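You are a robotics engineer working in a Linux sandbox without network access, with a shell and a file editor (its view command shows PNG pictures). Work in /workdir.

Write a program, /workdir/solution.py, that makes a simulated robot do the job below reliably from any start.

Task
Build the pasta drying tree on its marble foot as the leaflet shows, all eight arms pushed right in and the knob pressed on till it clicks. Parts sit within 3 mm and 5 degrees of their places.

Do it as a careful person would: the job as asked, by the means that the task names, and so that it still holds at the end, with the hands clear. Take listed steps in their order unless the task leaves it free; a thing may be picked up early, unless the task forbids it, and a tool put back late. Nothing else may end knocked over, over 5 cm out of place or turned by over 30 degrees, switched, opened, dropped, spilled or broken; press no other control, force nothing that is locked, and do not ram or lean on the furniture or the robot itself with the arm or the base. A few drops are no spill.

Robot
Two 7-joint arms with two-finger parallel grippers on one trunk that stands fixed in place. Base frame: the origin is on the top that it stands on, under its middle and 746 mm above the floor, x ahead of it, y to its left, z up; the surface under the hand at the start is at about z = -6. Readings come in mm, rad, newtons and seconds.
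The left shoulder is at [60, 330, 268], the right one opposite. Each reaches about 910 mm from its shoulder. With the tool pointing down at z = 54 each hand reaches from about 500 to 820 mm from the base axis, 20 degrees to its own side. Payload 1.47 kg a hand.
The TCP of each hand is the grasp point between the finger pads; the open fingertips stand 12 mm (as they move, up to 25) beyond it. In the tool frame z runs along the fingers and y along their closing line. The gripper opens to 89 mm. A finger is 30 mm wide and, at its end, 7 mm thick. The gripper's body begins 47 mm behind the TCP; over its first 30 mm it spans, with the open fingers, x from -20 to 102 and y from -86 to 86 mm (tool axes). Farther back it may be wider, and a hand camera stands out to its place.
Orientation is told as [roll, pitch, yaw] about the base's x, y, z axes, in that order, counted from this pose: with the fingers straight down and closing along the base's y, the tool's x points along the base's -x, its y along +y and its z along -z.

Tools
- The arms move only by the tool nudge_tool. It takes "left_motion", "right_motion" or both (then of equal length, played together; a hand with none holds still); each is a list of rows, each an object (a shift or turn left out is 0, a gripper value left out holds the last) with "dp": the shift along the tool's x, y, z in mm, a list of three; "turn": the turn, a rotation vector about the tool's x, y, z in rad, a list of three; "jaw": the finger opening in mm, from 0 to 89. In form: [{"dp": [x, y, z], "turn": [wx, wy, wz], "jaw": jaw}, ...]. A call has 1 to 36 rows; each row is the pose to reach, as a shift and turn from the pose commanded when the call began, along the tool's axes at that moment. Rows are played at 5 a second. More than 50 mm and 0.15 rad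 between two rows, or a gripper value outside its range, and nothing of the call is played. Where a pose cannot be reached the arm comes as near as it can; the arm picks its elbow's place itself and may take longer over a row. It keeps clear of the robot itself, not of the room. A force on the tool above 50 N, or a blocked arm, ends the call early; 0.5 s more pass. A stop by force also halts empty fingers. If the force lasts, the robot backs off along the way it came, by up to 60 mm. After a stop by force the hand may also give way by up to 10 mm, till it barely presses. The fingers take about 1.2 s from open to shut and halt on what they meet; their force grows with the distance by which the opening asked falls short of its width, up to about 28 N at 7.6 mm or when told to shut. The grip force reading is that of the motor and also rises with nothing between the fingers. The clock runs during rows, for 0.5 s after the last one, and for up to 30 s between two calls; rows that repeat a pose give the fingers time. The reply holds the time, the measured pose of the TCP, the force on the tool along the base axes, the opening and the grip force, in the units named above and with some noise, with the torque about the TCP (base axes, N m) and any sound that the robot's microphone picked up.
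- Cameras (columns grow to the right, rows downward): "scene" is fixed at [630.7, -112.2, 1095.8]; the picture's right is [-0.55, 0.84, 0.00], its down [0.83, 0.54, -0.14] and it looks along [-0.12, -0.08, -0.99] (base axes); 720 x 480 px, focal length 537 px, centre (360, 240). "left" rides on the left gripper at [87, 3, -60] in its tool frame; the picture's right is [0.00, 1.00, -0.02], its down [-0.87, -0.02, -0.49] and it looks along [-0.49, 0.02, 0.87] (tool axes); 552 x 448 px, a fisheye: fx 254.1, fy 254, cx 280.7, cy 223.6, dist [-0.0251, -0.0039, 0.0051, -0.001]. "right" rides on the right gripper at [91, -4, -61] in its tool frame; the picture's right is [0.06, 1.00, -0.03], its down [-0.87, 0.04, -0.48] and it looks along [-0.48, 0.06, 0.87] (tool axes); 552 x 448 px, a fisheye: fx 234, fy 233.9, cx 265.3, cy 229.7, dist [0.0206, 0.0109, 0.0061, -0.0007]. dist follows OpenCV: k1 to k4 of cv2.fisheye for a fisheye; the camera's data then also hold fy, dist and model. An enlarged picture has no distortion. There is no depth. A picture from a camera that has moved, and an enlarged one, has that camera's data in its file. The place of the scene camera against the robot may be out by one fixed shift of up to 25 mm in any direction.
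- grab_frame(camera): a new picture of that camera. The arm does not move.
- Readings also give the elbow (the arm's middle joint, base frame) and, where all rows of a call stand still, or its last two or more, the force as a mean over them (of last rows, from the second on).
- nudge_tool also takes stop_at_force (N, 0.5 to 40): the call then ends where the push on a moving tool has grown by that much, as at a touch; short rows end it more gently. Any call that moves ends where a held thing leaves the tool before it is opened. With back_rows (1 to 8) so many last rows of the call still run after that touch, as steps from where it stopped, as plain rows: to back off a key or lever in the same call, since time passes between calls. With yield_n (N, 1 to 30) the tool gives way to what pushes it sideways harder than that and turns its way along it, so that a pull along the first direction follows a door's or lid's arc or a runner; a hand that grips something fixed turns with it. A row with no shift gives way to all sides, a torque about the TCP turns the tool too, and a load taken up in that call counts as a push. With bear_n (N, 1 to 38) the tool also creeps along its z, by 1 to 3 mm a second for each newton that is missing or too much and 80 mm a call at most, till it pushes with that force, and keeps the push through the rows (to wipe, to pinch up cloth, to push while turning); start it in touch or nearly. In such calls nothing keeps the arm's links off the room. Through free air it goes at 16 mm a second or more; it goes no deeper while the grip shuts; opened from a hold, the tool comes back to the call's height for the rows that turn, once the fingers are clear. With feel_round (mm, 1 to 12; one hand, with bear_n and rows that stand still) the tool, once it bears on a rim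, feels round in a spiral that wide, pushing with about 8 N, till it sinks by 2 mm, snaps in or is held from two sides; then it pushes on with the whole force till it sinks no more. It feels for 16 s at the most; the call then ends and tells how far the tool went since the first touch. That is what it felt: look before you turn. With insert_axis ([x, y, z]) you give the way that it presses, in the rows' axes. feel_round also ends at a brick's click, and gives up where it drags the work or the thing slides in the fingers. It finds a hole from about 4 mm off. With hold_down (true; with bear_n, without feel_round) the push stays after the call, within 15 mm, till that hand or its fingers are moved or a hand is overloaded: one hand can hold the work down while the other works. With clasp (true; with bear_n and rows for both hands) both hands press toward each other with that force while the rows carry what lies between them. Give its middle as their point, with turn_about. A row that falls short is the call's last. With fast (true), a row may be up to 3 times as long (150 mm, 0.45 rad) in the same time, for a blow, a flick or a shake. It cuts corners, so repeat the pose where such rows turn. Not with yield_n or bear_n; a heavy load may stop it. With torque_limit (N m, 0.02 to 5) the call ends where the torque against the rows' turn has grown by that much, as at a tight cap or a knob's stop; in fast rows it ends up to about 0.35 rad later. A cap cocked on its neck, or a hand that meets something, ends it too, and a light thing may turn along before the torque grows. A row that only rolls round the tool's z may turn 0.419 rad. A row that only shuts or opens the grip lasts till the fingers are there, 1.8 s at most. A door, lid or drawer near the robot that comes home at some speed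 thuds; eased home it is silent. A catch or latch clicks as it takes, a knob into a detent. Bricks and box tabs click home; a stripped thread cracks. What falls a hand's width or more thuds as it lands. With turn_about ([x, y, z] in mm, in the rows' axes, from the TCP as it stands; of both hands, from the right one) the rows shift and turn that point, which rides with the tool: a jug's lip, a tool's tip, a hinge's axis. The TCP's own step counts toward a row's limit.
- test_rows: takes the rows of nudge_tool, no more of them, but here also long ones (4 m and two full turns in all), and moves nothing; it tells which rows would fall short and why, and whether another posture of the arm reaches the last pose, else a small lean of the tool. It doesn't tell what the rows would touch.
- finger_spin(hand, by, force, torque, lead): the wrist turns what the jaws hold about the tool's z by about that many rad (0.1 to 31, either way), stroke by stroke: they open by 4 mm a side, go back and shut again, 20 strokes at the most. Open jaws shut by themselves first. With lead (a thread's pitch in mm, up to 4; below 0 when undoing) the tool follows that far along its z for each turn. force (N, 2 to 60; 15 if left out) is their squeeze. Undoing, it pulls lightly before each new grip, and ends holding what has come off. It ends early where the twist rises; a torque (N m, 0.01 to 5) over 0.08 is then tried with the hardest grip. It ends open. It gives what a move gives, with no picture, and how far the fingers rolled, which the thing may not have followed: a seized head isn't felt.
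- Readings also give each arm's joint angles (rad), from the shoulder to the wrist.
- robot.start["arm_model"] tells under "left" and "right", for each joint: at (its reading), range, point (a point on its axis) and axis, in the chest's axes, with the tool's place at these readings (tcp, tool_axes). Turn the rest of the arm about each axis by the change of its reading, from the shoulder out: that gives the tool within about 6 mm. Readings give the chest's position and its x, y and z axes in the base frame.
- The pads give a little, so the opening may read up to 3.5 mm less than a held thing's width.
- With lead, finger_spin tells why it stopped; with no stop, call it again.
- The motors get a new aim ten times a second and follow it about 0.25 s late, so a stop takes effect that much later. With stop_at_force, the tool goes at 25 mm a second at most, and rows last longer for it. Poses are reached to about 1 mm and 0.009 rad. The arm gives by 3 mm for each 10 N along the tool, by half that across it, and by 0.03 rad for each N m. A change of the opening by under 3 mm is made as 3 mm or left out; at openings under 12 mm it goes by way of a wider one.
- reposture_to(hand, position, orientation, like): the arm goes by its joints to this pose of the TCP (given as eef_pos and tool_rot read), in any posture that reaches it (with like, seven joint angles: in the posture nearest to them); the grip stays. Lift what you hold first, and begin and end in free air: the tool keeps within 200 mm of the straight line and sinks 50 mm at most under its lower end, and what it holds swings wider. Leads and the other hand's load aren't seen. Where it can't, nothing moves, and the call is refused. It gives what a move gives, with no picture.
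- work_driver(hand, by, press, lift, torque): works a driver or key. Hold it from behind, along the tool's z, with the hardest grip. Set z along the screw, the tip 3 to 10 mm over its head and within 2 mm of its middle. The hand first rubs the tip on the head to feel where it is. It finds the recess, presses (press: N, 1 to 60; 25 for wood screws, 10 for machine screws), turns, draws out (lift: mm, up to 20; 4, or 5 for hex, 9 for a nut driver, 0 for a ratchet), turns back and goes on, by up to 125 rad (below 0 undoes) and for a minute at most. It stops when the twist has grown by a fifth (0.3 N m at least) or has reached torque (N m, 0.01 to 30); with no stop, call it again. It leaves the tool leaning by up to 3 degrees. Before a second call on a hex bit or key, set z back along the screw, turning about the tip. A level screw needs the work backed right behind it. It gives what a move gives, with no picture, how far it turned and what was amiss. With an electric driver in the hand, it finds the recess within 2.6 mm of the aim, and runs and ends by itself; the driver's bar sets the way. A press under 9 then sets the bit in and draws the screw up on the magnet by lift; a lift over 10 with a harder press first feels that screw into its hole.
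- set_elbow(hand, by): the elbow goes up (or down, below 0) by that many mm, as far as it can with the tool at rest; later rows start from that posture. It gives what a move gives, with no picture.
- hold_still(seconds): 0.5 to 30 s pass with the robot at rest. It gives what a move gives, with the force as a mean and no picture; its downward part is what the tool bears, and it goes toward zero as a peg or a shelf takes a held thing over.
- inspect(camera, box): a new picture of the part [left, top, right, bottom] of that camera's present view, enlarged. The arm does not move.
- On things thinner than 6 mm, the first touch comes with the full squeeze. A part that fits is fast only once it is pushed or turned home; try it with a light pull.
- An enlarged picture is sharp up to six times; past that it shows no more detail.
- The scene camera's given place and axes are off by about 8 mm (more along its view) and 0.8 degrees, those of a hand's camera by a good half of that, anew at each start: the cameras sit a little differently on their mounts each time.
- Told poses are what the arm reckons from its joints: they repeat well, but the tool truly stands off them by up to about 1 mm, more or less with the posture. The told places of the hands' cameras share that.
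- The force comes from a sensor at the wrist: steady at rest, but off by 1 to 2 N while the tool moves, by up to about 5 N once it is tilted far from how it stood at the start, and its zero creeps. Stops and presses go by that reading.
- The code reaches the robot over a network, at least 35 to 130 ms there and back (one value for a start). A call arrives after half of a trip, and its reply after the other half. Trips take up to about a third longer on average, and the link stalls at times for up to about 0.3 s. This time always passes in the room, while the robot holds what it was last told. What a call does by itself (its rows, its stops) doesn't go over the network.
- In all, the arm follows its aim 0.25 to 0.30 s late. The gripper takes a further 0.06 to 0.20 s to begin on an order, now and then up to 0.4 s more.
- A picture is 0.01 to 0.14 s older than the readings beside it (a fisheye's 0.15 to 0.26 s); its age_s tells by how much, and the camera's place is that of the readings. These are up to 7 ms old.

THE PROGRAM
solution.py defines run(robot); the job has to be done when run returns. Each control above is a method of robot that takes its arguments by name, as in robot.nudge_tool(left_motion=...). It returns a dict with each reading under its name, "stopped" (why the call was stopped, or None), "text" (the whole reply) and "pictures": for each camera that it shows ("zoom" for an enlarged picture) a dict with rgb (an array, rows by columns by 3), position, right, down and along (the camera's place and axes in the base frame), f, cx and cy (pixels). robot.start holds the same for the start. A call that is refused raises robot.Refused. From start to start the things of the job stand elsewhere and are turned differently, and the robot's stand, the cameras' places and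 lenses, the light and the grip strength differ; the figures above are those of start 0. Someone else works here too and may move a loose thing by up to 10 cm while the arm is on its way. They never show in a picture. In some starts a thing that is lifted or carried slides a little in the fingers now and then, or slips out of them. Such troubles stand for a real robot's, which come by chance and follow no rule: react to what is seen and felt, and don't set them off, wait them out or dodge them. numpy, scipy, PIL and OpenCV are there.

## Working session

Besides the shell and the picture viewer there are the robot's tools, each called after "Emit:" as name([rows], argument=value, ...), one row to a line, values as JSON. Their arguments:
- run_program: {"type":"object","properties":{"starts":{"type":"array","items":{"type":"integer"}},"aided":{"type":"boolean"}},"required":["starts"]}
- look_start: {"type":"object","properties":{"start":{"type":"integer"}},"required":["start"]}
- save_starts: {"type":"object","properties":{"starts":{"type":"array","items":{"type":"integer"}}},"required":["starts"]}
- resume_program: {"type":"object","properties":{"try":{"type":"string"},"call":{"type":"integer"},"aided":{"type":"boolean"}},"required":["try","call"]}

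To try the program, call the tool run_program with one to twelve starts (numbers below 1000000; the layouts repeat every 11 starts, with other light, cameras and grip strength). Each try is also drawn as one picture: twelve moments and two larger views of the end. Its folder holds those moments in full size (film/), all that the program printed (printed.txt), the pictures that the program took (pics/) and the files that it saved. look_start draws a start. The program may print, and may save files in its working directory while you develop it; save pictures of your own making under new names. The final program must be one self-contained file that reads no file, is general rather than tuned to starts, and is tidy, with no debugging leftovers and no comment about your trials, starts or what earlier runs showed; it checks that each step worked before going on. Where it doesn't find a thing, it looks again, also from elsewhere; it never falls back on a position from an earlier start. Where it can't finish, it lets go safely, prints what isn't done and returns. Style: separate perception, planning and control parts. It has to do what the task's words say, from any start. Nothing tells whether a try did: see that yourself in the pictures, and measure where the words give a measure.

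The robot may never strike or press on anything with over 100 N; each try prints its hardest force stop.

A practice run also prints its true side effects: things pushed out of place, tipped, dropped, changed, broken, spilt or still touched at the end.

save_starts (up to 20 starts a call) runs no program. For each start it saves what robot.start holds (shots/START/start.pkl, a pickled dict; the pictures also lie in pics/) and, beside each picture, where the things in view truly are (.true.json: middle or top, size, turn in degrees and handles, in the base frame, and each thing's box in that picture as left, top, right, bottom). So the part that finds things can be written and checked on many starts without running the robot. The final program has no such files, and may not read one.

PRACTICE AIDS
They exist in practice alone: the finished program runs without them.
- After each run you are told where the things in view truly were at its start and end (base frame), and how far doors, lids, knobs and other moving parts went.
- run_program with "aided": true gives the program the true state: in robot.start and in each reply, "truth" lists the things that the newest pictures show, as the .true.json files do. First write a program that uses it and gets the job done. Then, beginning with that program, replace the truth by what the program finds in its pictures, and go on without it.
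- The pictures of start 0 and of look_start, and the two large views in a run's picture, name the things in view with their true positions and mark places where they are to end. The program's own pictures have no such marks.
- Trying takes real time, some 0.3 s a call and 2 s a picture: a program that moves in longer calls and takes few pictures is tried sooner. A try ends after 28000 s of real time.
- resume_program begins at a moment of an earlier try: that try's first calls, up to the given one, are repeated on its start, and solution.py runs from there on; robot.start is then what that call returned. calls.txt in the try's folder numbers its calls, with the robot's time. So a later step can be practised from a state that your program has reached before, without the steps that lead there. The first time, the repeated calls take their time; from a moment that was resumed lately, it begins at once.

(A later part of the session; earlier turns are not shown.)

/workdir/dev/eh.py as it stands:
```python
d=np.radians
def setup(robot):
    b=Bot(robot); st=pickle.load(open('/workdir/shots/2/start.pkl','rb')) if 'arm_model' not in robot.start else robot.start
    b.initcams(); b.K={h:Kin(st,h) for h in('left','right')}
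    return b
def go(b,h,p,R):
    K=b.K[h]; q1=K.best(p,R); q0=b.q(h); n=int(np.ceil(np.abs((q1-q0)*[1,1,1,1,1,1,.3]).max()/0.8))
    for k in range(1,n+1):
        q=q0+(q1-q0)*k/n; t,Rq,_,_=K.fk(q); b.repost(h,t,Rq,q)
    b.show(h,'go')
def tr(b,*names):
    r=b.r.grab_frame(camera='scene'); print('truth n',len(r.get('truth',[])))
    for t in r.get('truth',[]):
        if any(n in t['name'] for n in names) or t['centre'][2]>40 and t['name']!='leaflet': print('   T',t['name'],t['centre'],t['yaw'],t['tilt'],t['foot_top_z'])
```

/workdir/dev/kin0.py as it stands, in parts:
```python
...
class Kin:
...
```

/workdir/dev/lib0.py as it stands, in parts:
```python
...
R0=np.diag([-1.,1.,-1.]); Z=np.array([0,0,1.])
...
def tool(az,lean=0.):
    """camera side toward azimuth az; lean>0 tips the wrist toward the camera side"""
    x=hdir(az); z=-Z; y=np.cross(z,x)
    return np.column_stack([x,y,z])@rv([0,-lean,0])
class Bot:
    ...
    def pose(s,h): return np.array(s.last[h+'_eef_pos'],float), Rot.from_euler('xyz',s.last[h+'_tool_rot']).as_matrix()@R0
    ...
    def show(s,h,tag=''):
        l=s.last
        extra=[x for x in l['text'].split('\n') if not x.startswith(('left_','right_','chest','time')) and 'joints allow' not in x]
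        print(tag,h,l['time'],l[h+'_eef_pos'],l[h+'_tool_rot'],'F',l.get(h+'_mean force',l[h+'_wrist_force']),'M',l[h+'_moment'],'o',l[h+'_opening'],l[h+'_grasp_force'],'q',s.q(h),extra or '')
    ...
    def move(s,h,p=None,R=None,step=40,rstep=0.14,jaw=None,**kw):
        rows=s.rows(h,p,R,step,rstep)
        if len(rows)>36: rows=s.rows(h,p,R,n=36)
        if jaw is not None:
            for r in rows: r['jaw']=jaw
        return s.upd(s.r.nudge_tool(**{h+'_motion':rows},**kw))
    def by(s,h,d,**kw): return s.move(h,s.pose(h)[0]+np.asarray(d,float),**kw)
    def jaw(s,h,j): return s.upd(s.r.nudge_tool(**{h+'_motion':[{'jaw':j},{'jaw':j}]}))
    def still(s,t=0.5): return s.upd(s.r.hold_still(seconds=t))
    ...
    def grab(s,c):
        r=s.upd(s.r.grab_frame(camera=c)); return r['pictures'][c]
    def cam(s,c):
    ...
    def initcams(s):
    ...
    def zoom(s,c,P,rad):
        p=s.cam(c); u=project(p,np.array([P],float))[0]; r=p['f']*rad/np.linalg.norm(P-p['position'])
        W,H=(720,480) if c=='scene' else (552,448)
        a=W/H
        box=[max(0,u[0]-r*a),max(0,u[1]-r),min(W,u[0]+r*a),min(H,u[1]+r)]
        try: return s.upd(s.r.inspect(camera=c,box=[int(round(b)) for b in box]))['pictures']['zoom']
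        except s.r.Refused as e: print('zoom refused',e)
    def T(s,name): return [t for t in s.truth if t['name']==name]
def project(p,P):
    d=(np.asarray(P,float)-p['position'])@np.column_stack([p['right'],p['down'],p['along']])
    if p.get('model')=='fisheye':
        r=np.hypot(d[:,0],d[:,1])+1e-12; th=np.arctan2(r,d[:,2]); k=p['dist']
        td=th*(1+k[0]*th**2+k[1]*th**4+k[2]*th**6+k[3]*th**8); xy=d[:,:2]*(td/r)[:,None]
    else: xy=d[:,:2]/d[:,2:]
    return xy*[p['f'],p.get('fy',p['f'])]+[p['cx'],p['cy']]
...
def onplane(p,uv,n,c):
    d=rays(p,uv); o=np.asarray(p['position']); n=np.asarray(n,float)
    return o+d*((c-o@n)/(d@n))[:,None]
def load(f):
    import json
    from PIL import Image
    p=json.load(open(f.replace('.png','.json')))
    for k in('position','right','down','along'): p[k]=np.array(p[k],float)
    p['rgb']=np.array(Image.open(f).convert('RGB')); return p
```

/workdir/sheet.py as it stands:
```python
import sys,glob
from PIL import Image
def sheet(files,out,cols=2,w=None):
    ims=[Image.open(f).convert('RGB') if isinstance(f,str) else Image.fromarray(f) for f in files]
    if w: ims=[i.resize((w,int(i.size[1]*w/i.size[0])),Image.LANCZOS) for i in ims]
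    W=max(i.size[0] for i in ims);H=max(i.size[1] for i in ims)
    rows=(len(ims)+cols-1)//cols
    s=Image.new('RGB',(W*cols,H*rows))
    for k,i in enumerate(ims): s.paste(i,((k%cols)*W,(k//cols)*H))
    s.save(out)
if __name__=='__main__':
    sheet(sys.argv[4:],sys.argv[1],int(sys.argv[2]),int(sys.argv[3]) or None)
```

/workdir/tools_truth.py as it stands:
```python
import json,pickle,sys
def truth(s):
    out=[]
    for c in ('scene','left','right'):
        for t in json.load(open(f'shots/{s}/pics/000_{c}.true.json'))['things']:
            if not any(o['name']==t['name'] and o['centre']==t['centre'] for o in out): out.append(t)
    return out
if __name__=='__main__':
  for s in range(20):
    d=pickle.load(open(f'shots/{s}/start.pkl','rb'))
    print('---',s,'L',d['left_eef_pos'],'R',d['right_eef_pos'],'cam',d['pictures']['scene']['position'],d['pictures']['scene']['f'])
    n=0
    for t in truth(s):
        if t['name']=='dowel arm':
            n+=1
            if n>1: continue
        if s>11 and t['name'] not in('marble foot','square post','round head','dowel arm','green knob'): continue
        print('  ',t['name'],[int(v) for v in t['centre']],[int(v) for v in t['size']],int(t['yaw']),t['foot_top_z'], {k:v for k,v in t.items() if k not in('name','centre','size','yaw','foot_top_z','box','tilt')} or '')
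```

View /workdir/pics/a.png

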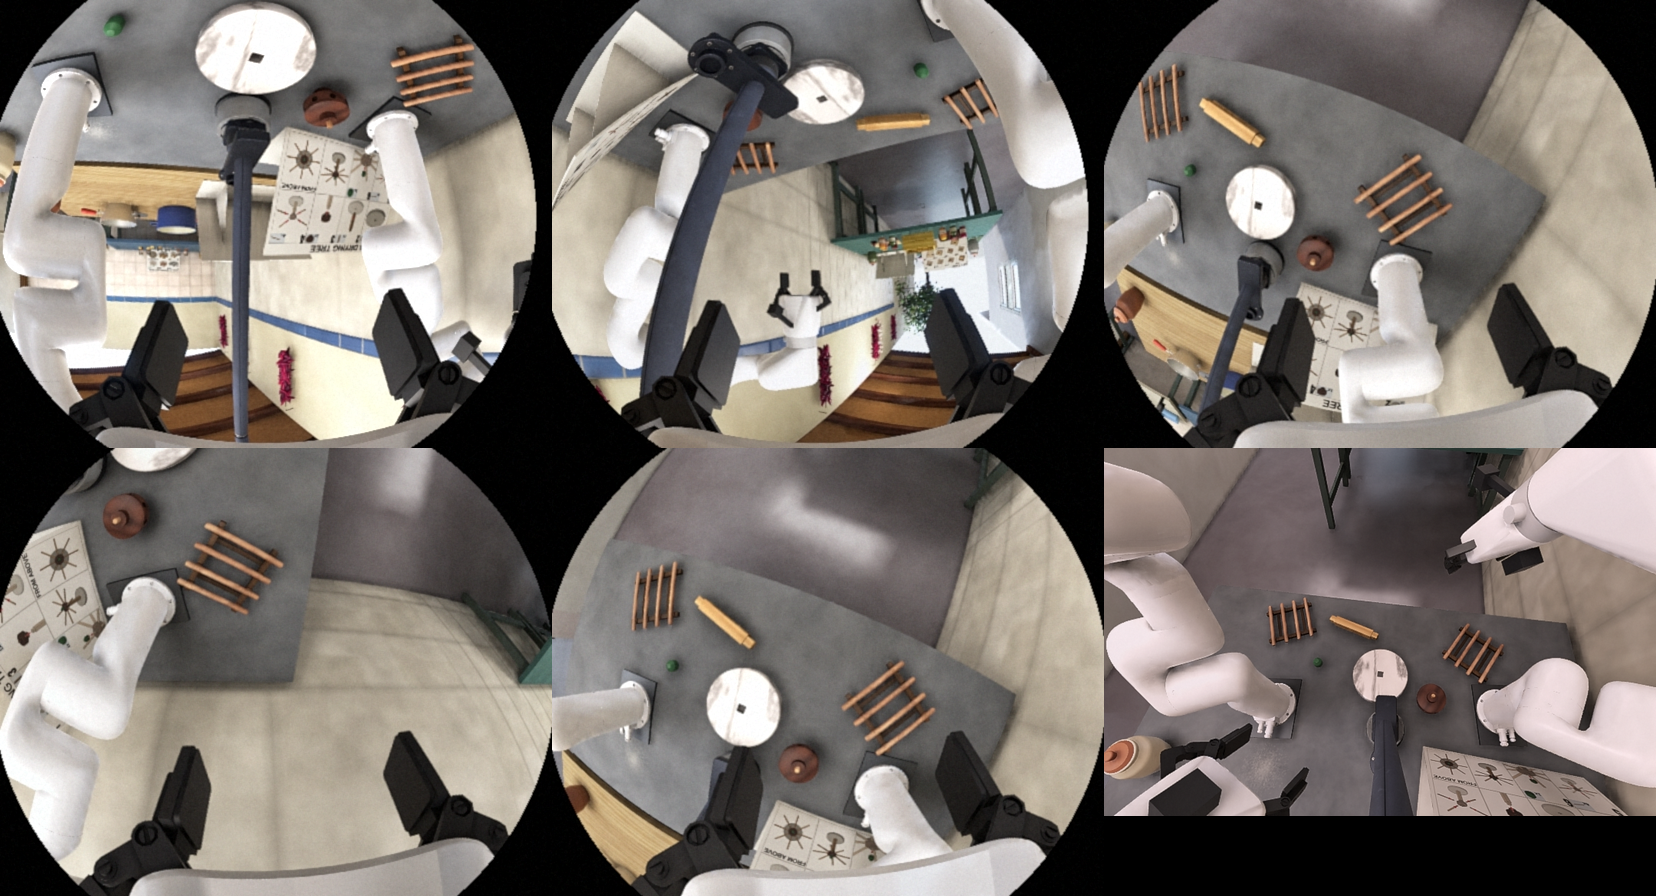

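```bash
cd /workdir; cat > dev/m1.py <<'E'
import sys,glob; sys.path.insert(0,'dev'); sys.path.insert(0,'.')
from lib0 import *
from PIL import Image
from sheet import sheet
from tools_truth import truth
p=load('runs/019_start8/pics/011_left.png')
for n,u in dict(brfront=(793,105),brback=(690,50),polebot=(752,92),pole2=(712,170),pole3=(680,270),pole4=(665,370),w1=(697,165),w2=(728,175),w3=(648,370),w4=(686,370)).items():
    print(n,onplane(p,[(u[0]-552,u[1])],[0,1,0],0)[0])
tiles=[]
for s,ss in enumerate((0,12,13,14,4,16,17,7,8,9,10)):
    st=pickle.load(open(f'shots/{ss}/start.pkl','rb')); p=st['pictures']['scene']
    g=np.mgrid[0:400,0:400]; P=np.stack([1050-g[0]*4.,700-g[1]*4.,0*g[0]-6.],-1)
    uv=project(p,P.reshape(-1,3)).reshape(400,400,2).astype(np.float32)
    im=cv2.remap((255*(p['rgb']/255.)**0.7).astype(np.uint8),uv[...,0],uv[...,1],cv2.INTER_LINEAR)
    px=lambda x,y:(int((700-y)/4),int((1050-x)/4))
    for v in range(-800,1001,200):
        im[min(399,max(0,px(v,0)[1])),::5]=(0,255,255); im[::5,min(399,max(0,px(0,v)[0]))]=(0,255,255)
    for c in((60,330),(60,-330),(0,0)): cv2.circle(im,px(*c),15,(255,0,0),1)
    for t in truth(ss):
        if t['name']=='marble foot': cv2.circle(im,px(*t['centre'][:2]),int(t['size'][0]*179/170/4),(255,255,0),1)
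    cv2.putText(im,str(s),(5,20),0,0.7,(255,255,255),2); tiles.append(im)
sheet(tiles,'pics/a.png',4)
E
python3 dev/m1.py
```

```text
brfront [92.29  0.   70.04]
brback [-115.98    0.    112.6 ]
polebot [ -3.67   0.   111.73]
pole2 [-46.28   0.   256.48]
pole3 [-71.28   0.   360.54]
pole4 [-88.98   0.   447.46]
w1 [-65.12  -0.   258.01]
w2 [-24.7    0.   254.29]
w3 [-104.86    0.    446.54]
w4 [-68.32   0.   449.34]
```

View /workdir/pics/a.png

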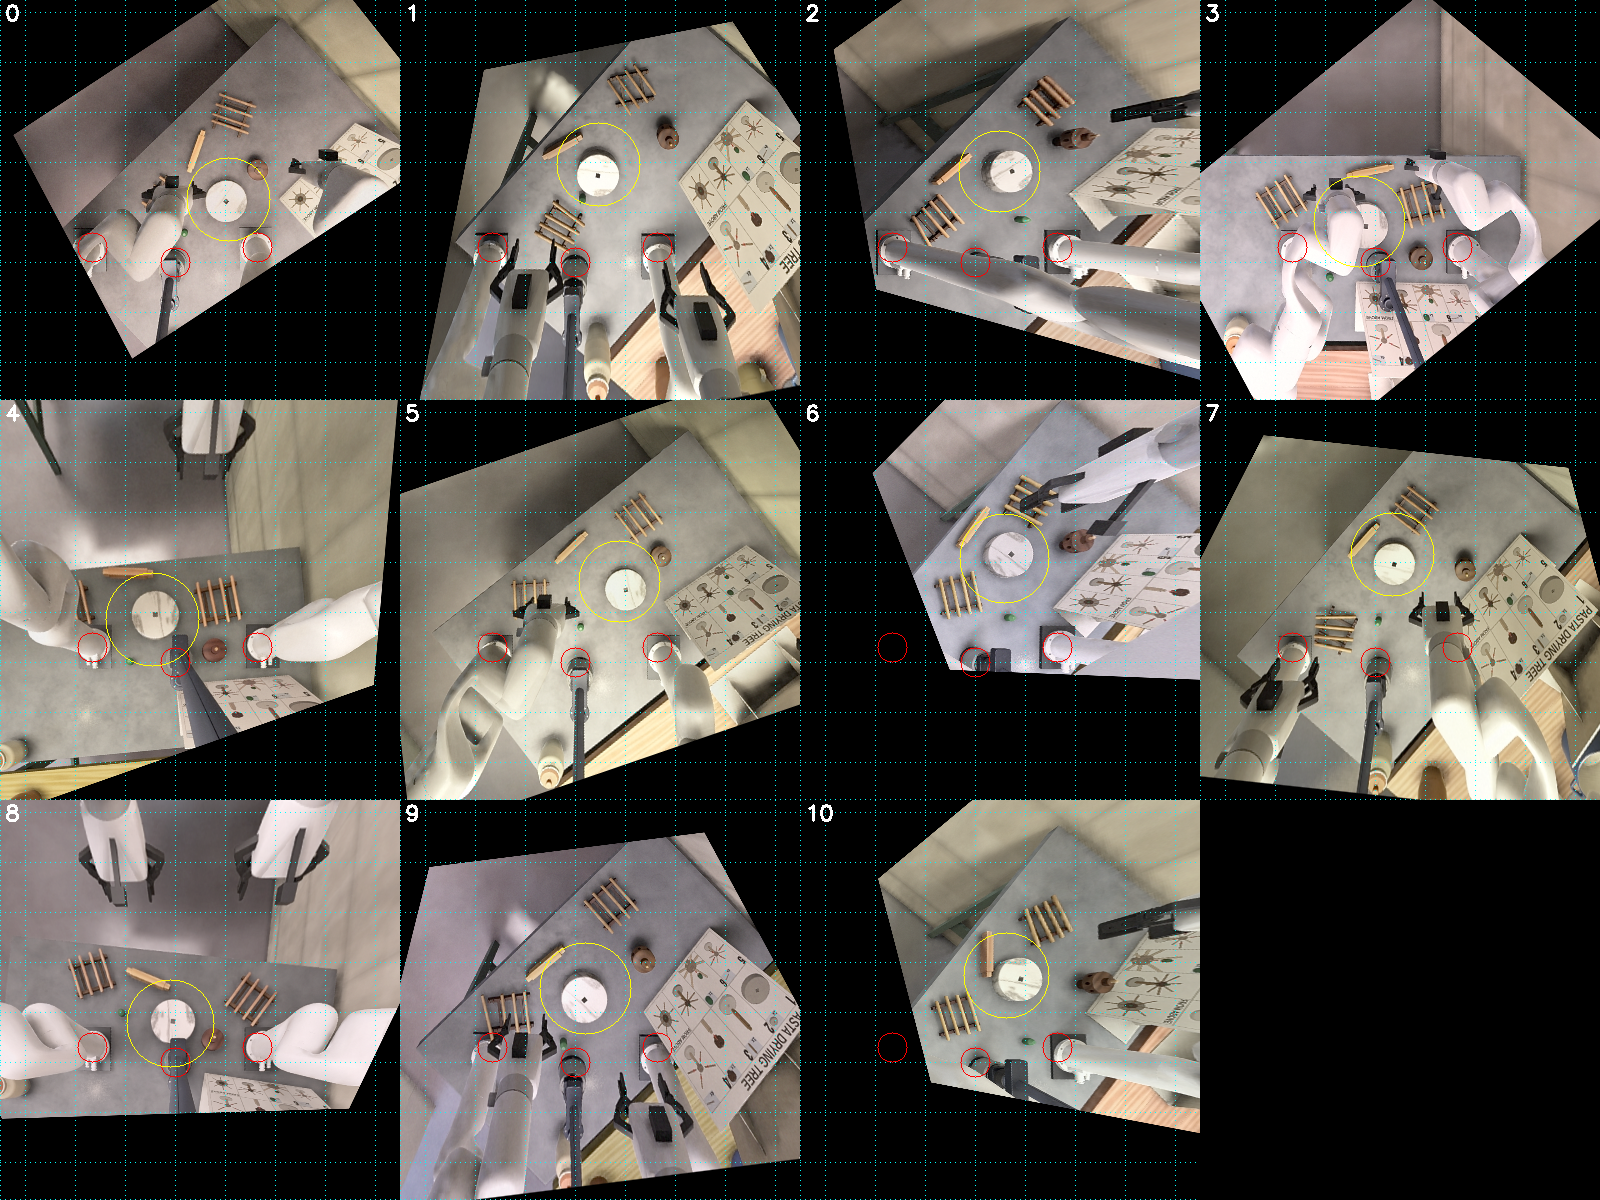

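```bash
cd /workdir
cat > dev/e7.py <<'E'
def run(robot):
    b=Bot(robot); b.still(); b.initcams(); h='left'; o='right'
    st=pickle.load(open('/workdir/shots/2/start.pkl','rb')); b.K={h:Kin(st,h) for h in('left','right')}
    b.by(h,[0,0,2]); b.by(h,[60,80,0],step=5); b.show(h,'drag'); tr(b,'foot'); b.jaw(h,60); b.move(h,b.pose(h)[0]-b.pose(h)[1][:,2]*100); tr(b,'foot')
    go(b,h,[380,400,300],tool(d(0))); go(b,h,[359,420,300],tool(d(-90)))
    for j in (89,28,0):
        b.jaw(h,j); b.jaw(h,j); b.zoom('scene',np.array([359,420,365.]),105)
    b.grab('scene'); pickle.dump(b.last,open('last.pkl','wb'))
E
cat dev/lib0.py dev/kin0.py dev/eh.py dev/e7.py > solution.py; sed -n '28,34p' runs/007_start2/calls.txt; cat > dev/m2.py <<'E'
exec(open('dev/lib0.py').read())
for s in range(20):
    st=pickle.load(open(f'shots/{s}/start.pkl','rb')); o=[]
    for h in('left','right'):
        R=Rot.from_euler('xyz',st[h+'_tool_rot']).as_matrix()@R0; p=st['pictures'][h]
        o+=[(R.T@(p['position']-st[h+'_eef_pos'])).round(),(R.T@p['along']),p['f']]
    print(s,*o,st.get('head pan, tilt',''))
E
python3 dev/m2.py
```

```text
28 33.7 s nudge_tool
29 34.6 s nudge_tool
30 34.7 s inspect
31 35.5 s nudge_tool
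32 37.1 s nudge_tool
33 38.2 s nudge_tool
34 38.3 s inspect
0 [ 86.   2. -59.] [-0.49  0.02  0.87] 254.1 [ 91.  -3. -63.] [-0.48  0.06  0.87] 234.0 
1 [ 93.  -1. -61.] [-0.55  0.04  0.83] 264.3 [ 89.  -1. -63.] [-0.57 -0.02  0.82] 249.2 
2 [ 91.  -6. -64.] [-0.45  0.04  0.89] 273.6 [ 93.   1. -67.] [-0.44  0.06  0.9 ] 233.3 
3 [ 90.  -6. -64.] [-0.51  0.06  0.86] 246.9 [ 91.   1. -67.] [-0.53 -0.05  0.84] 251.1 
4 [ 87.  -4. -64.] [-0.54 -0.02  0.84] 246.3 [ 94.  -4. -65.] [-0.54  0.02  0.84] 260.2 [0.339, 1.206]
5 [ 86.   5. -59.] [-0.56 -0.04  0.83] 262.1 [ 90.   1. -64.] [-0.47  0.06  0.88] 241.3 
6 [ 93.  -3. -64.] [-0.51  0.01  0.86] 244.4 [ 88.  -1. -64.] [-0.58  0.05  0.81] 244.0 
7 [ 91.  -4. -65.] [-0.51  0.01  0.86] 242.0 [ 83.   6. -64.] [-0.51 -0.03  0.86] 251.1 
8 [ 90.  -1. -62.] [-0.46 -0.05  0.89] 255.7 [ 89.  -4. -67.] [-0.48  0.    0.88] 251.8 [0.03, 1.089]
9 [ 85.  -6. -60.] [-0.53  0.    0.85] 249.7 [ 90.   7. -61.] [-0.55 -0.04  0.84] 251.2 
10 [ 95.   2. -65.] [-0.45 -0.06  0.89] 262.1 [ 89.   2. -65.] [-0.56  0.05  0.83] 241.3 
11 [ 85.  -5. -63.] [-0.56 -0.03  0.83] 245.9 [ 94.  -0. -66.] [-0.5   0.05  0.87] 244.0 
12 [ 91.   4. -64.] [-0.45  0.01  0.89] 242.9 [ 92.  -2. -64.] [-0.46  0.05  0.89] 268.1 
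13 [ 92.  -2. -60.] [-0.51  0.04  0.86] 267.9 [ 83.   1. -63.] [-0.46  0.06  0.89] 247.8 
14 [ 89.  -2. -65.] [-0.53 -0.02  0.85] 243.1 [ 92.  -4. -63.] [-0.55 -0.04  0.84] 247.4 
15 [ 90.   2. -60.] [-0.51 -0.04  0.86] 261.5 [ 88.   1. -64.] [-0.59  0.02  0.81] 241.7 [0.319, 1.201]
16 [ 92.   2. -65.] [-0.5  -0.06  0.86] 255.8 [ 86.   0. -61.] [-0.5   0.06  0.87] 253.1 
17 [ 94.  -6. -65.] [-0.48  0.01  0.88] 257.1 [ 92.   5. -67.] [-0.52 -0.    0.86] 246.5 
18 [ 86.   2. -62.] [-0.51 -0.01  0.86] 248.5 [ 85.   5. -63.] [-0.54 -0.02  0.84] 248.9 
19 [ 85.   5. -61.] [-0.57  0.02  0.82] 247.9 [ 93.   6. -65.] [-0.47 -0.06  0.88] 258.6 [0.016, 1.157]
```

Emit:
resume_program(try="007_start2", call=30, aided=true)

```text
start 2: the program ran to its end; ended at 61 s after 23 calls; force stops 0; side effects: none; picture: runs/020_start2/film.png
truly, at the start (base frame, mm): marble foot middle [366.0, -98.0, 6.0], turned 26.0 degrees; square post middle [376.0, 114.0, 6.0], turned 41.0 degrees; round head middle [484.0, -317.0, 30.0], turned 143.0 degrees; dowel arm middle [678.0, -294.0, 10.0], turned -135.0 degrees; dowel arm middle [664.0, -272.0, 10.0], turned -135.0 degrees; dowel arm middle [623.0, -239.0, 10.0], turned -135.0 degrees; dowel arm middle [595.0, -211.0, 10.0], turned -135.0 degrees; dowel arm middle [224.0, 126.0, 10.0], turned -139.0 degrees; dowel arm middle [198.0, 156.0, 10.0], turned -139.0 degrees; dowel arm middle [172.0, 186.0, 10.0], turned -139.0 degrees; dowel arm middle [138.0, 232.0, 6.0], turned -145.0 degrees; green knob middle [182.0, -158.0, 8.0], turned 26.0 degrees; dowel rest middle [636.0, -253.0, 2.0], turned 135.0 degrees; leaflet middle [335.0, -579.0, 124.0], turned 128.0 degrees; dowel rest middle [185.0, 171.0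, 2.0], turned 131.0 degrees
truly, at the end (base frame, mm): marble foot middle [420.0, -25.0, 6.0], turned 25.0 degrees; square post middle [420.0, -24.0, 84.0], turned -155.0 degrees; round head middle [484.0, -317.0, 30.0], turned 143.0 degrees; dowel arm middle [678.0, -294.0, 10.0], turned -135.0 degrees; dowel arm middle [664.0, -272.0, 10.0], turned -135.0 degrees; dowel arm middle [623.0, -239.0, 10.0], turned -135.0 degrees; dowel arm middle [595.0, -211.0, 10.0], turned -135.0 degrees; dowel arm middle [224.0, 126.0, 10.0], turned -139.0 degrees; dowel arm middle [198.0, 156.0, 10.0], turned -139.0 degrees; dowel arm middle [172.0, 186.0, 10.0], turned -139.0 degrees; dowel arm middle [138.0, 232.0, 6.0], turned -145.0 degrees; green knob middle [182.0, -158.0, 8.0], turned 26.0 degrees; dowel rest middle [636.0, -253.0, 2.0], turned 135.0 degrees; leaflet middle [335.0, -579.0, 124.0], turned 128.0 degrees; dowel rest middle [185.0, 171.0, 2.0], turned 131.0 degrees
drag left 41.5 [440.0, -12.5, 119.1] [0.015, -0.794, -2.709] F [-3.4, -4.1, 2.6] M [-0.38, 0.17, -0.1] o 24.3 27.7 q [0.25 0.64 0.27 1.59 0.47 1.44 0.76] 
truth n 15
   T marble foot [420.0, -25.0, 6.0] 25.0 0 [-6.0, 18.0]
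   T square post [422.0, -22.0, 84.0] -155.0 178 [0.0, 169.0]
truth n 15
   T marble foot [420.0, -25.0, 6.0] 25.0 0 [-6.0, 18.0]
   T square post [420.0, -24.0, 84.0] -155.0 180 [0.0, 167.0]
go left 48.8 [380.0, 399.3, 300.0] [-0.002, 0.004, 3.14] F [-0.5, 0.0, 0.0] M [0.0, -0.06, 0.0] o 60.5 0.0 q [-0.2  -0.52 -0.01  2.32 -0.01  1.34 -0.21] 
go left 52.3 [358.8, 420.0, 299.8] [-0.002, -0.004, 1.569] F [-0.5, -0.2, -0.3] M [0.03, -0.06, 0.0] o 60.5 0.0 q [-0.31 -0.58  0.02  2.36  0.01  1.36 -1.87]
```

```bash
cd /workdir; ls; ls dev runs; cat dev/lib0.py dev/kin0.py dev/eh.py
```

```text
dev
pics
runs
sheet.py
shots
solution.py
start0
tools_truth.py
dev:
e1.py
e2.py
e3.py
e4.py
e5.py
e6.py
e7.py
eh.py
kin0.py
lib0.py
m1.py
m2.py

runs:
002_start1
003_start9
004_start9
005_start2
006_start2
007_start2
008_start2
009_start2
010_start2
011_start2
012_start2
013_start2
014_start2
015_start2
016_start2
017_start2
018_start2
019_start8
020_start2
import numpy as np, cv2, pickle
from scipy.spatial.transform import Rotation as Rot
R0=np.diag([-1.,1.,-1.]); Z=np.array([0,0,1.])
np.set_printoptions(precision=2,suppress=True,linewidth=200)
def unit(v): v=np.asarray(v,float); return v/np.linalg.norm(v)
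def rv(v): return Rot.from_rotvec(v).as_matrix()
def hdir(a): return np.array([np.cos(a),np.sin(a),0.])
def tool(az,lean=0.):
    """camera side toward azimuth az; lean>0 tips the wrist toward the camera side"""
    x=hdir(az); z=-Z; y=np.cross(z,x)
    return np.column_stack([x,y,z])@rv([0,-lean,0])
class Bot:
    def __init__(s,robot): s.r=robot; s.last=robot.start; s.truth=robot.start.get('truth')
    def upd(s,r):
        if 'left_eef_pos' in r: s.last=r
        if r.get('truth'): s.truth=r['truth']
        return r
    def pose(s,h): return np.array(s.last[h+'_eef_pos'],float), Rot.from_euler('xyz',s.last[h+'_tool_rot']).as_matrix()@R0
    def q(s,h): return np.array(s.last[h+'_joint angles'])
    def show(s,h,tag=''):
        l=s.last
        extra=[x for x in l['text'].split('\n') if not x.startswith(('left_','right_','chest','time')) and 'joints allow' not in x]
        print(tag,h,l['time'],l[h+'_eef_pos'],l[h+'_tool_rot'],'F',l.get(h+'_mean force',l[h+'_wrist_force']),'M',l[h+'_moment'],'o',l[h+'_opening'],l[h+'_grasp_force'],'q',s.q(h),extra or '')
    def rows(s,h,p,R,step=40,rstep=0.14,n=None):
        p0,Rc=s.pose(h)
        if R is None: R=Rc
        if p is None: p=p0
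        d=Rc.T@(np.asarray(p,float)-p0); w=Rot.from_matrix(Rc.T@R).as_rotvec()
        n=n or max(1,int(np.ceil(max(np.linalg.norm(d)/step,np.linalg.norm(w)/rstep))))
        return [{'dp':(d*k/n).tolist(),'turn':(w*k/n).tolist()} for k in range(1,n+1)]
    def move(s,h,p=None,R=None,step=40,rstep=0.14,jaw=None,**kw):
        rows=s.rows(h,p,R,step,rstep)
        if len(rows)>36: rows=s.rows(h,p,R,n=36)
        if jaw is not None:
            for r in rows: r['jaw']=jaw
        return s.upd(s.r.nudge_tool(**{h+'_motion':rows},**kw))
    def by(s,h,d,**kw): return s.move(h,s.pose(h)[0]+np.asarray(d,float),**kw)
    def jaw(s,h,j): return s.upd(s.r.nudge_tool(**{h+'_motion':[{'jaw':j},{'jaw':j}]}))
    def still(s,t=0.5): return s.upd(s.r.hold_still(seconds=t))
    def repost(s,h,p,R,like=None):
        e=Rot.from_matrix(R@R0).as_euler('xyz')
        kw={} if like is None else {'like':[float(x) for x in like]}
        return s.upd(s.r.reposture_to(hand=h,position=[float(x) for x in p],orientation=e.tolist(),**kw))
    def grab(s,c):
        r=s.upd(s.r.grab_frame(camera=c)); return r['pictures'][c]
    def cam(s,c):
        p=dict(s.cam0[c])
        if c!='scene':
            t,R=s.pose(c)
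            for k in('right','down','along'): p[k]=R@p[k]
            p['position']=t+R@p['position']
        return p
    def initcams(s):
        s.cam0={}
        for c in('scene','left','right'):
            p=s.r.start['pictures'].get(c) or s.grab(c)
            p={k:v for k,v in p.items() if k!='rgb'}
            if c!='scene':
                t,R=s.pose(c)
                for k in('right','down','along'): p[k]=R.T@p[k]
                p['position']=R.T@(p['position']-t)
            s.cam0[c]=p
    def zoom(s,c,P,rad):
        p=s.cam(c); u=project(p,np.array([P],float))[0]; r=p['f']*rad/np.linalg.norm(P-p['position'])
        W,H=(720,480) if c=='scene' else (552,448)
        a=W/H
        box=[max(0,u[0]-r*a),max(0,u[1]-r),min(W,u[0]+r*a),min(H,u[1]+r)]
        try: return s.upd(s.r.inspect(camera=c,box=[int(round(b)) for b in box]))['pictures']['zoom']
        except s.r.Refused as e: print('zoom refused',e)
    def T(s,name): return [t for t in s.truth if t['name']==name]
def project(p,P):
    d=(np.asarray(P,float)-p['position'])@np.column_stack([p['right'],p['down'],p['along']])
    if p.get('model')=='fisheye':
        r=np.hypot(d[:,0],d[:,1])+1e-12; th=np.arctan2(r,d[:,2]); k=p['dist']
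        td=th*(1+k[0]*th**2+k[1]*th**4+k[2]*th**6+k[3]*th**8); xy=d[:,:2]*(td/r)[:,None]
    else: xy=d[:,:2]/d[:,2:]
    return xy*[p['f'],p.get('fy',p['f'])]+[p['cx'],p['cy']]
def rays(p,uv):
    xy=(np.asarray(uv,float)-[p['cx'],p['cy']])/[p['f'],p.get('fy',p['f'])]
    if p.get('model')=='fisheye':
        td=np.hypot(*xy.T)+1e-12; th=td.copy(); k=p['dist']
        for _ in range(8): th=td/(1+k[0]*th**2+k[1]*th**4+k[2]*th**6+k[3]*th**8)
        d=np.column_stack([xy*(np.sin(th)/td)[:,None],np.cos(th)])
    else: d=np.column_stack([xy,np.ones(len(xy))])
    d=d@np.array([p['right'],p['down'],p['along']]); return d/np.linalg.norm(d,axis=1)[:,None]
def onplane(p,uv,n,c):
    d=rays(p,uv); o=np.asarray(p['position']); n=np.asarray(n,float)
    return o+d*((c-o@n)/(d@n))[:,None]
def load(f):
    import json
    from PIL import Image
    p=json.load(open(f.replace('.png','.json')))
    for k in('position','right','down','along'): p[k]=np.array(p[k],float)
    p['rgb']=np.array(Image.open(f).convert('RGB')); return p
def skew(a): return np.array([[0,-a[2],a[1]],[a[2],0,-a[0]],[-a[1],a[0],0]])
class Kin:
    def __init__(s,start,h):
        m=start['arm_model'][h]; C=np.array(start['chest axes']).T; c=np.array(start['chest position'])
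        s.at=np.array(m['at']); s.lo,s.hi=np.array(m['range']).T
        s.pt=np.array(m['point'])@C.T+c; s.ax=np.array([unit(a) for a in m['axis']])@C.T
        s.tcp=C@np.array(m['tcp'])+c; s.R=C@np.array(m['tool_axes']).T
        s.K=[skew(a) for a in s.ax]; s.K2=[k@k for k in s.K]
    def fk(s,q):
        R=np.eye(3); t=np.zeros(3); P=[];A=[]
        for i in range(7):
            P.append(R@s.pt[i]+t); A.append(R@s.ax[i]); d=q[i]-s.at[i]
            Ri=np.eye(3)+np.sin(d)*s.K[i]+(1-np.cos(d))*s.K2[i]
            t=t+R@(s.pt[i]-Ri@s.pt[i]); R=R@Ri
        return R@s.tcp+t,R@s.R,np.array(P),np.array(A)
    def ik(s,p,R,q,pull=0.,it=60,qref=None):
        q=np.array(q,float)
        for _ in range(it):
            t,Rc,P,A=s.fk(q)
            e=np.r_[(p-t)/1000,Rot.from_matrix(R@Rc.T).as_rotvec()*0.3]
            J=np.vstack([np.cross(A,t-P).T/1000,A.T*0.3])
            Ji=J.T@np.linalg.inv(J@J.T+1e-5*np.eye(6)); dq=Ji@e
            if pull:
                g=np.zeros(7); g[2]=-q[2]
                dq+=pull*(np.eye(7)-Ji@J)@g
            dq*=min(1,0.3/max(np.abs(dq).max(),1e-9)); q=np.clip(q+dq,s.lo,s.hi)
            if np.abs(dq).max()<1e-4: break
        return q,np.linalg.norm(e)*1000
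    def best(s,p,R):
        out=[]; sg=np.sign(s.ax[0][2]); az=np.arctan2(p[1]-s.pt[0][1],p[0]-s.pt[0][0])
        for q5 in (0,-1.5,1.5):
          for q7 in (-2,0,2):
            q,e=s.ik(np.asarray(p,float),R,[sg*az,0,0,2.2,q5,1.1,q7],pull=0.5,it=100)
            if e<0.5: out.append(q)
        out.sort(key=lambda q:abs(q[2])*2+abs(q[4])*0.3+max(0,abs(q[6])-2.5)*3)
        return out[0] if out else None
d=np.radians
def setup(robot):
    b=Bot(robot); st=pickle.load(open('/workdir/shots/2/start.pkl','rb')) if 'arm_model' not in robot.start else robot.start
    b.initcams(); b.K={h:Kin(st,h) for h in('left','right')}
    return b
def go(b,h,p,R):
    K=b.K[h]; q1=K.best(p,R); q0=b.q(h); n=int(np.ceil(np.abs((q1-q0)*[1,1,1,1,1,1,.3]).max()/0.8))
    for k in range(1,n+1):
        q=q0+(q1-q0)*k/n; t,Rq,_,_=K.fk(q); b.repost(h,t,Rq,q)
    b.show(h,'go')
def tr(b,*names):
    r=b.r.grab_frame(camera='scene'); print('truth n',len(r.get('truth',[])))
    for t in r.get('truth',[]):
        if any(n in t['name'] for n in names) or t['centre'][2]>40 and t['name']!='leaflet': print('   T',t['name'],t['centre'],t['yaw'],t['tilt'],t['foot_top_z'])
```

```bash
cd /workdir; ls runs/020_start2 runs/020_start2/pics; cat dev/e7.py; cat tools_truth.py sheet.py
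```

```text
runs/020_start2:
calls.txt
film
film.png
last.pkl
pics
printed.txt
solution.py

runs/020_start2/pics:
037_zoom.json
037_zoom.png
039_scene.json
039_scene.png
040_left.json
040_left.png
041_right.json
041_right.png
045_scene.json
045_scene.png
048_scene.json
048_scene.png
055_zoom.json
055_zoom.png
059_zoom.json
059_zoom.png
062_zoom.json
062_zoom.png
063_scene.json
063_scene.png
def run(robot):
    b=Bot(robot); b.still(); b.initcams(); h='left'; o='right'
    st=pickle.load(open('/workdir/shots/2/start.pkl','rb')); b.K={h:Kin(st,h) for h in('left','right')}
    b.by(h,[0,0,2]); b.by(h,[60,80,0],step=5); b.show(h,'drag'); tr(b,'foot'); b.jaw(h,60); b.move(h,b.pose(h)[0]-b.pose(h)[1][:,2]*100); tr(b,'foot')
    go(b,h,[380,400,300],tool(d(0))); go(b,h,[359,420,300],tool(d(-90)))
    for j in (89,28,0):
        b.jaw(h,j); b.jaw(h,j); b.zoom('scene',np.array([359,420,365.]),105)
    b.grab('scene'); pickle.dump(b.last,open('last.pkl','wb'))
import json,pickle,sys
def truth(s):
    out=[]
    for c in ('scene','left','right'):
        for t in json.load(open(f'shots/{s}/pics/000_{c}.true.json'))['things']:
            if not any(o['name']==t['name'] and o['centre']==t['centre'] for o in out): out.append(t)
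    return out
if __name__=='__main__':
  for s in range(20):
    d=pickle.load(open(f'shots/{s}/start.pkl','rb'))
    print('---',s,'L',d['left_eef_pos'],'R',d['right_eef_pos'],'cam',d['pictures']['scene']['position'],d['pictures']['scene']['f'])
    n=0
    for t in truth(s):
        if t['name']=='dowel arm':
            n+=1
            if n>1: continue
        if s>11 and t['name'] not in('marble foot','square post','round head','dowel arm','green knob'): continue
        print('  ',t['name'],[int(v) for v in t['centre']],[int(v) for v in t['size']],int(t['yaw']),t['foot_top_z'], {k:v for k,v in t.items() if k not in('name','centre','size','yaw','foot_top_z','box','tilt')} or '')
import sys,glob
from PIL import Image
def sheet(files,out,cols=2,w=None):
    ims=[Image.open(f).convert('RGB') if isinstance(f,str) else Image.fromarray(f) for f in files]
    if w: ims=[i.resize((w,int(i.size[1]*w/i.size[0])),Image.LANCZOS) for i in ims]
    W=max(i.size[0] for i in ims);H=max(i.size[1] for i in ims)
    rows=(len(ims)+cols-1)//cols
    s=Image.new('RGB',(W*cols,H*rows))
    for k,i in enumerate(ims): s.paste(i,((k%cols)*W,(k//cols)*H))
    s.save(out)
if __name__=='__main__':
    sheet(sys.argv[4:],sys.argv[1],int(sys.argv[2]),int(sys.argv[3]) or None)
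```

```bash
cd /workdir; python3 sheet.py pics/a.png 2 0 runs/020_start2/pics/055_zoom.png runs/020_start2/pics/059_zoom.png runs/020_start2/pics/062_zoom.png runs/020_start2/pics/063_scene.png
```

```text
(no output)
```

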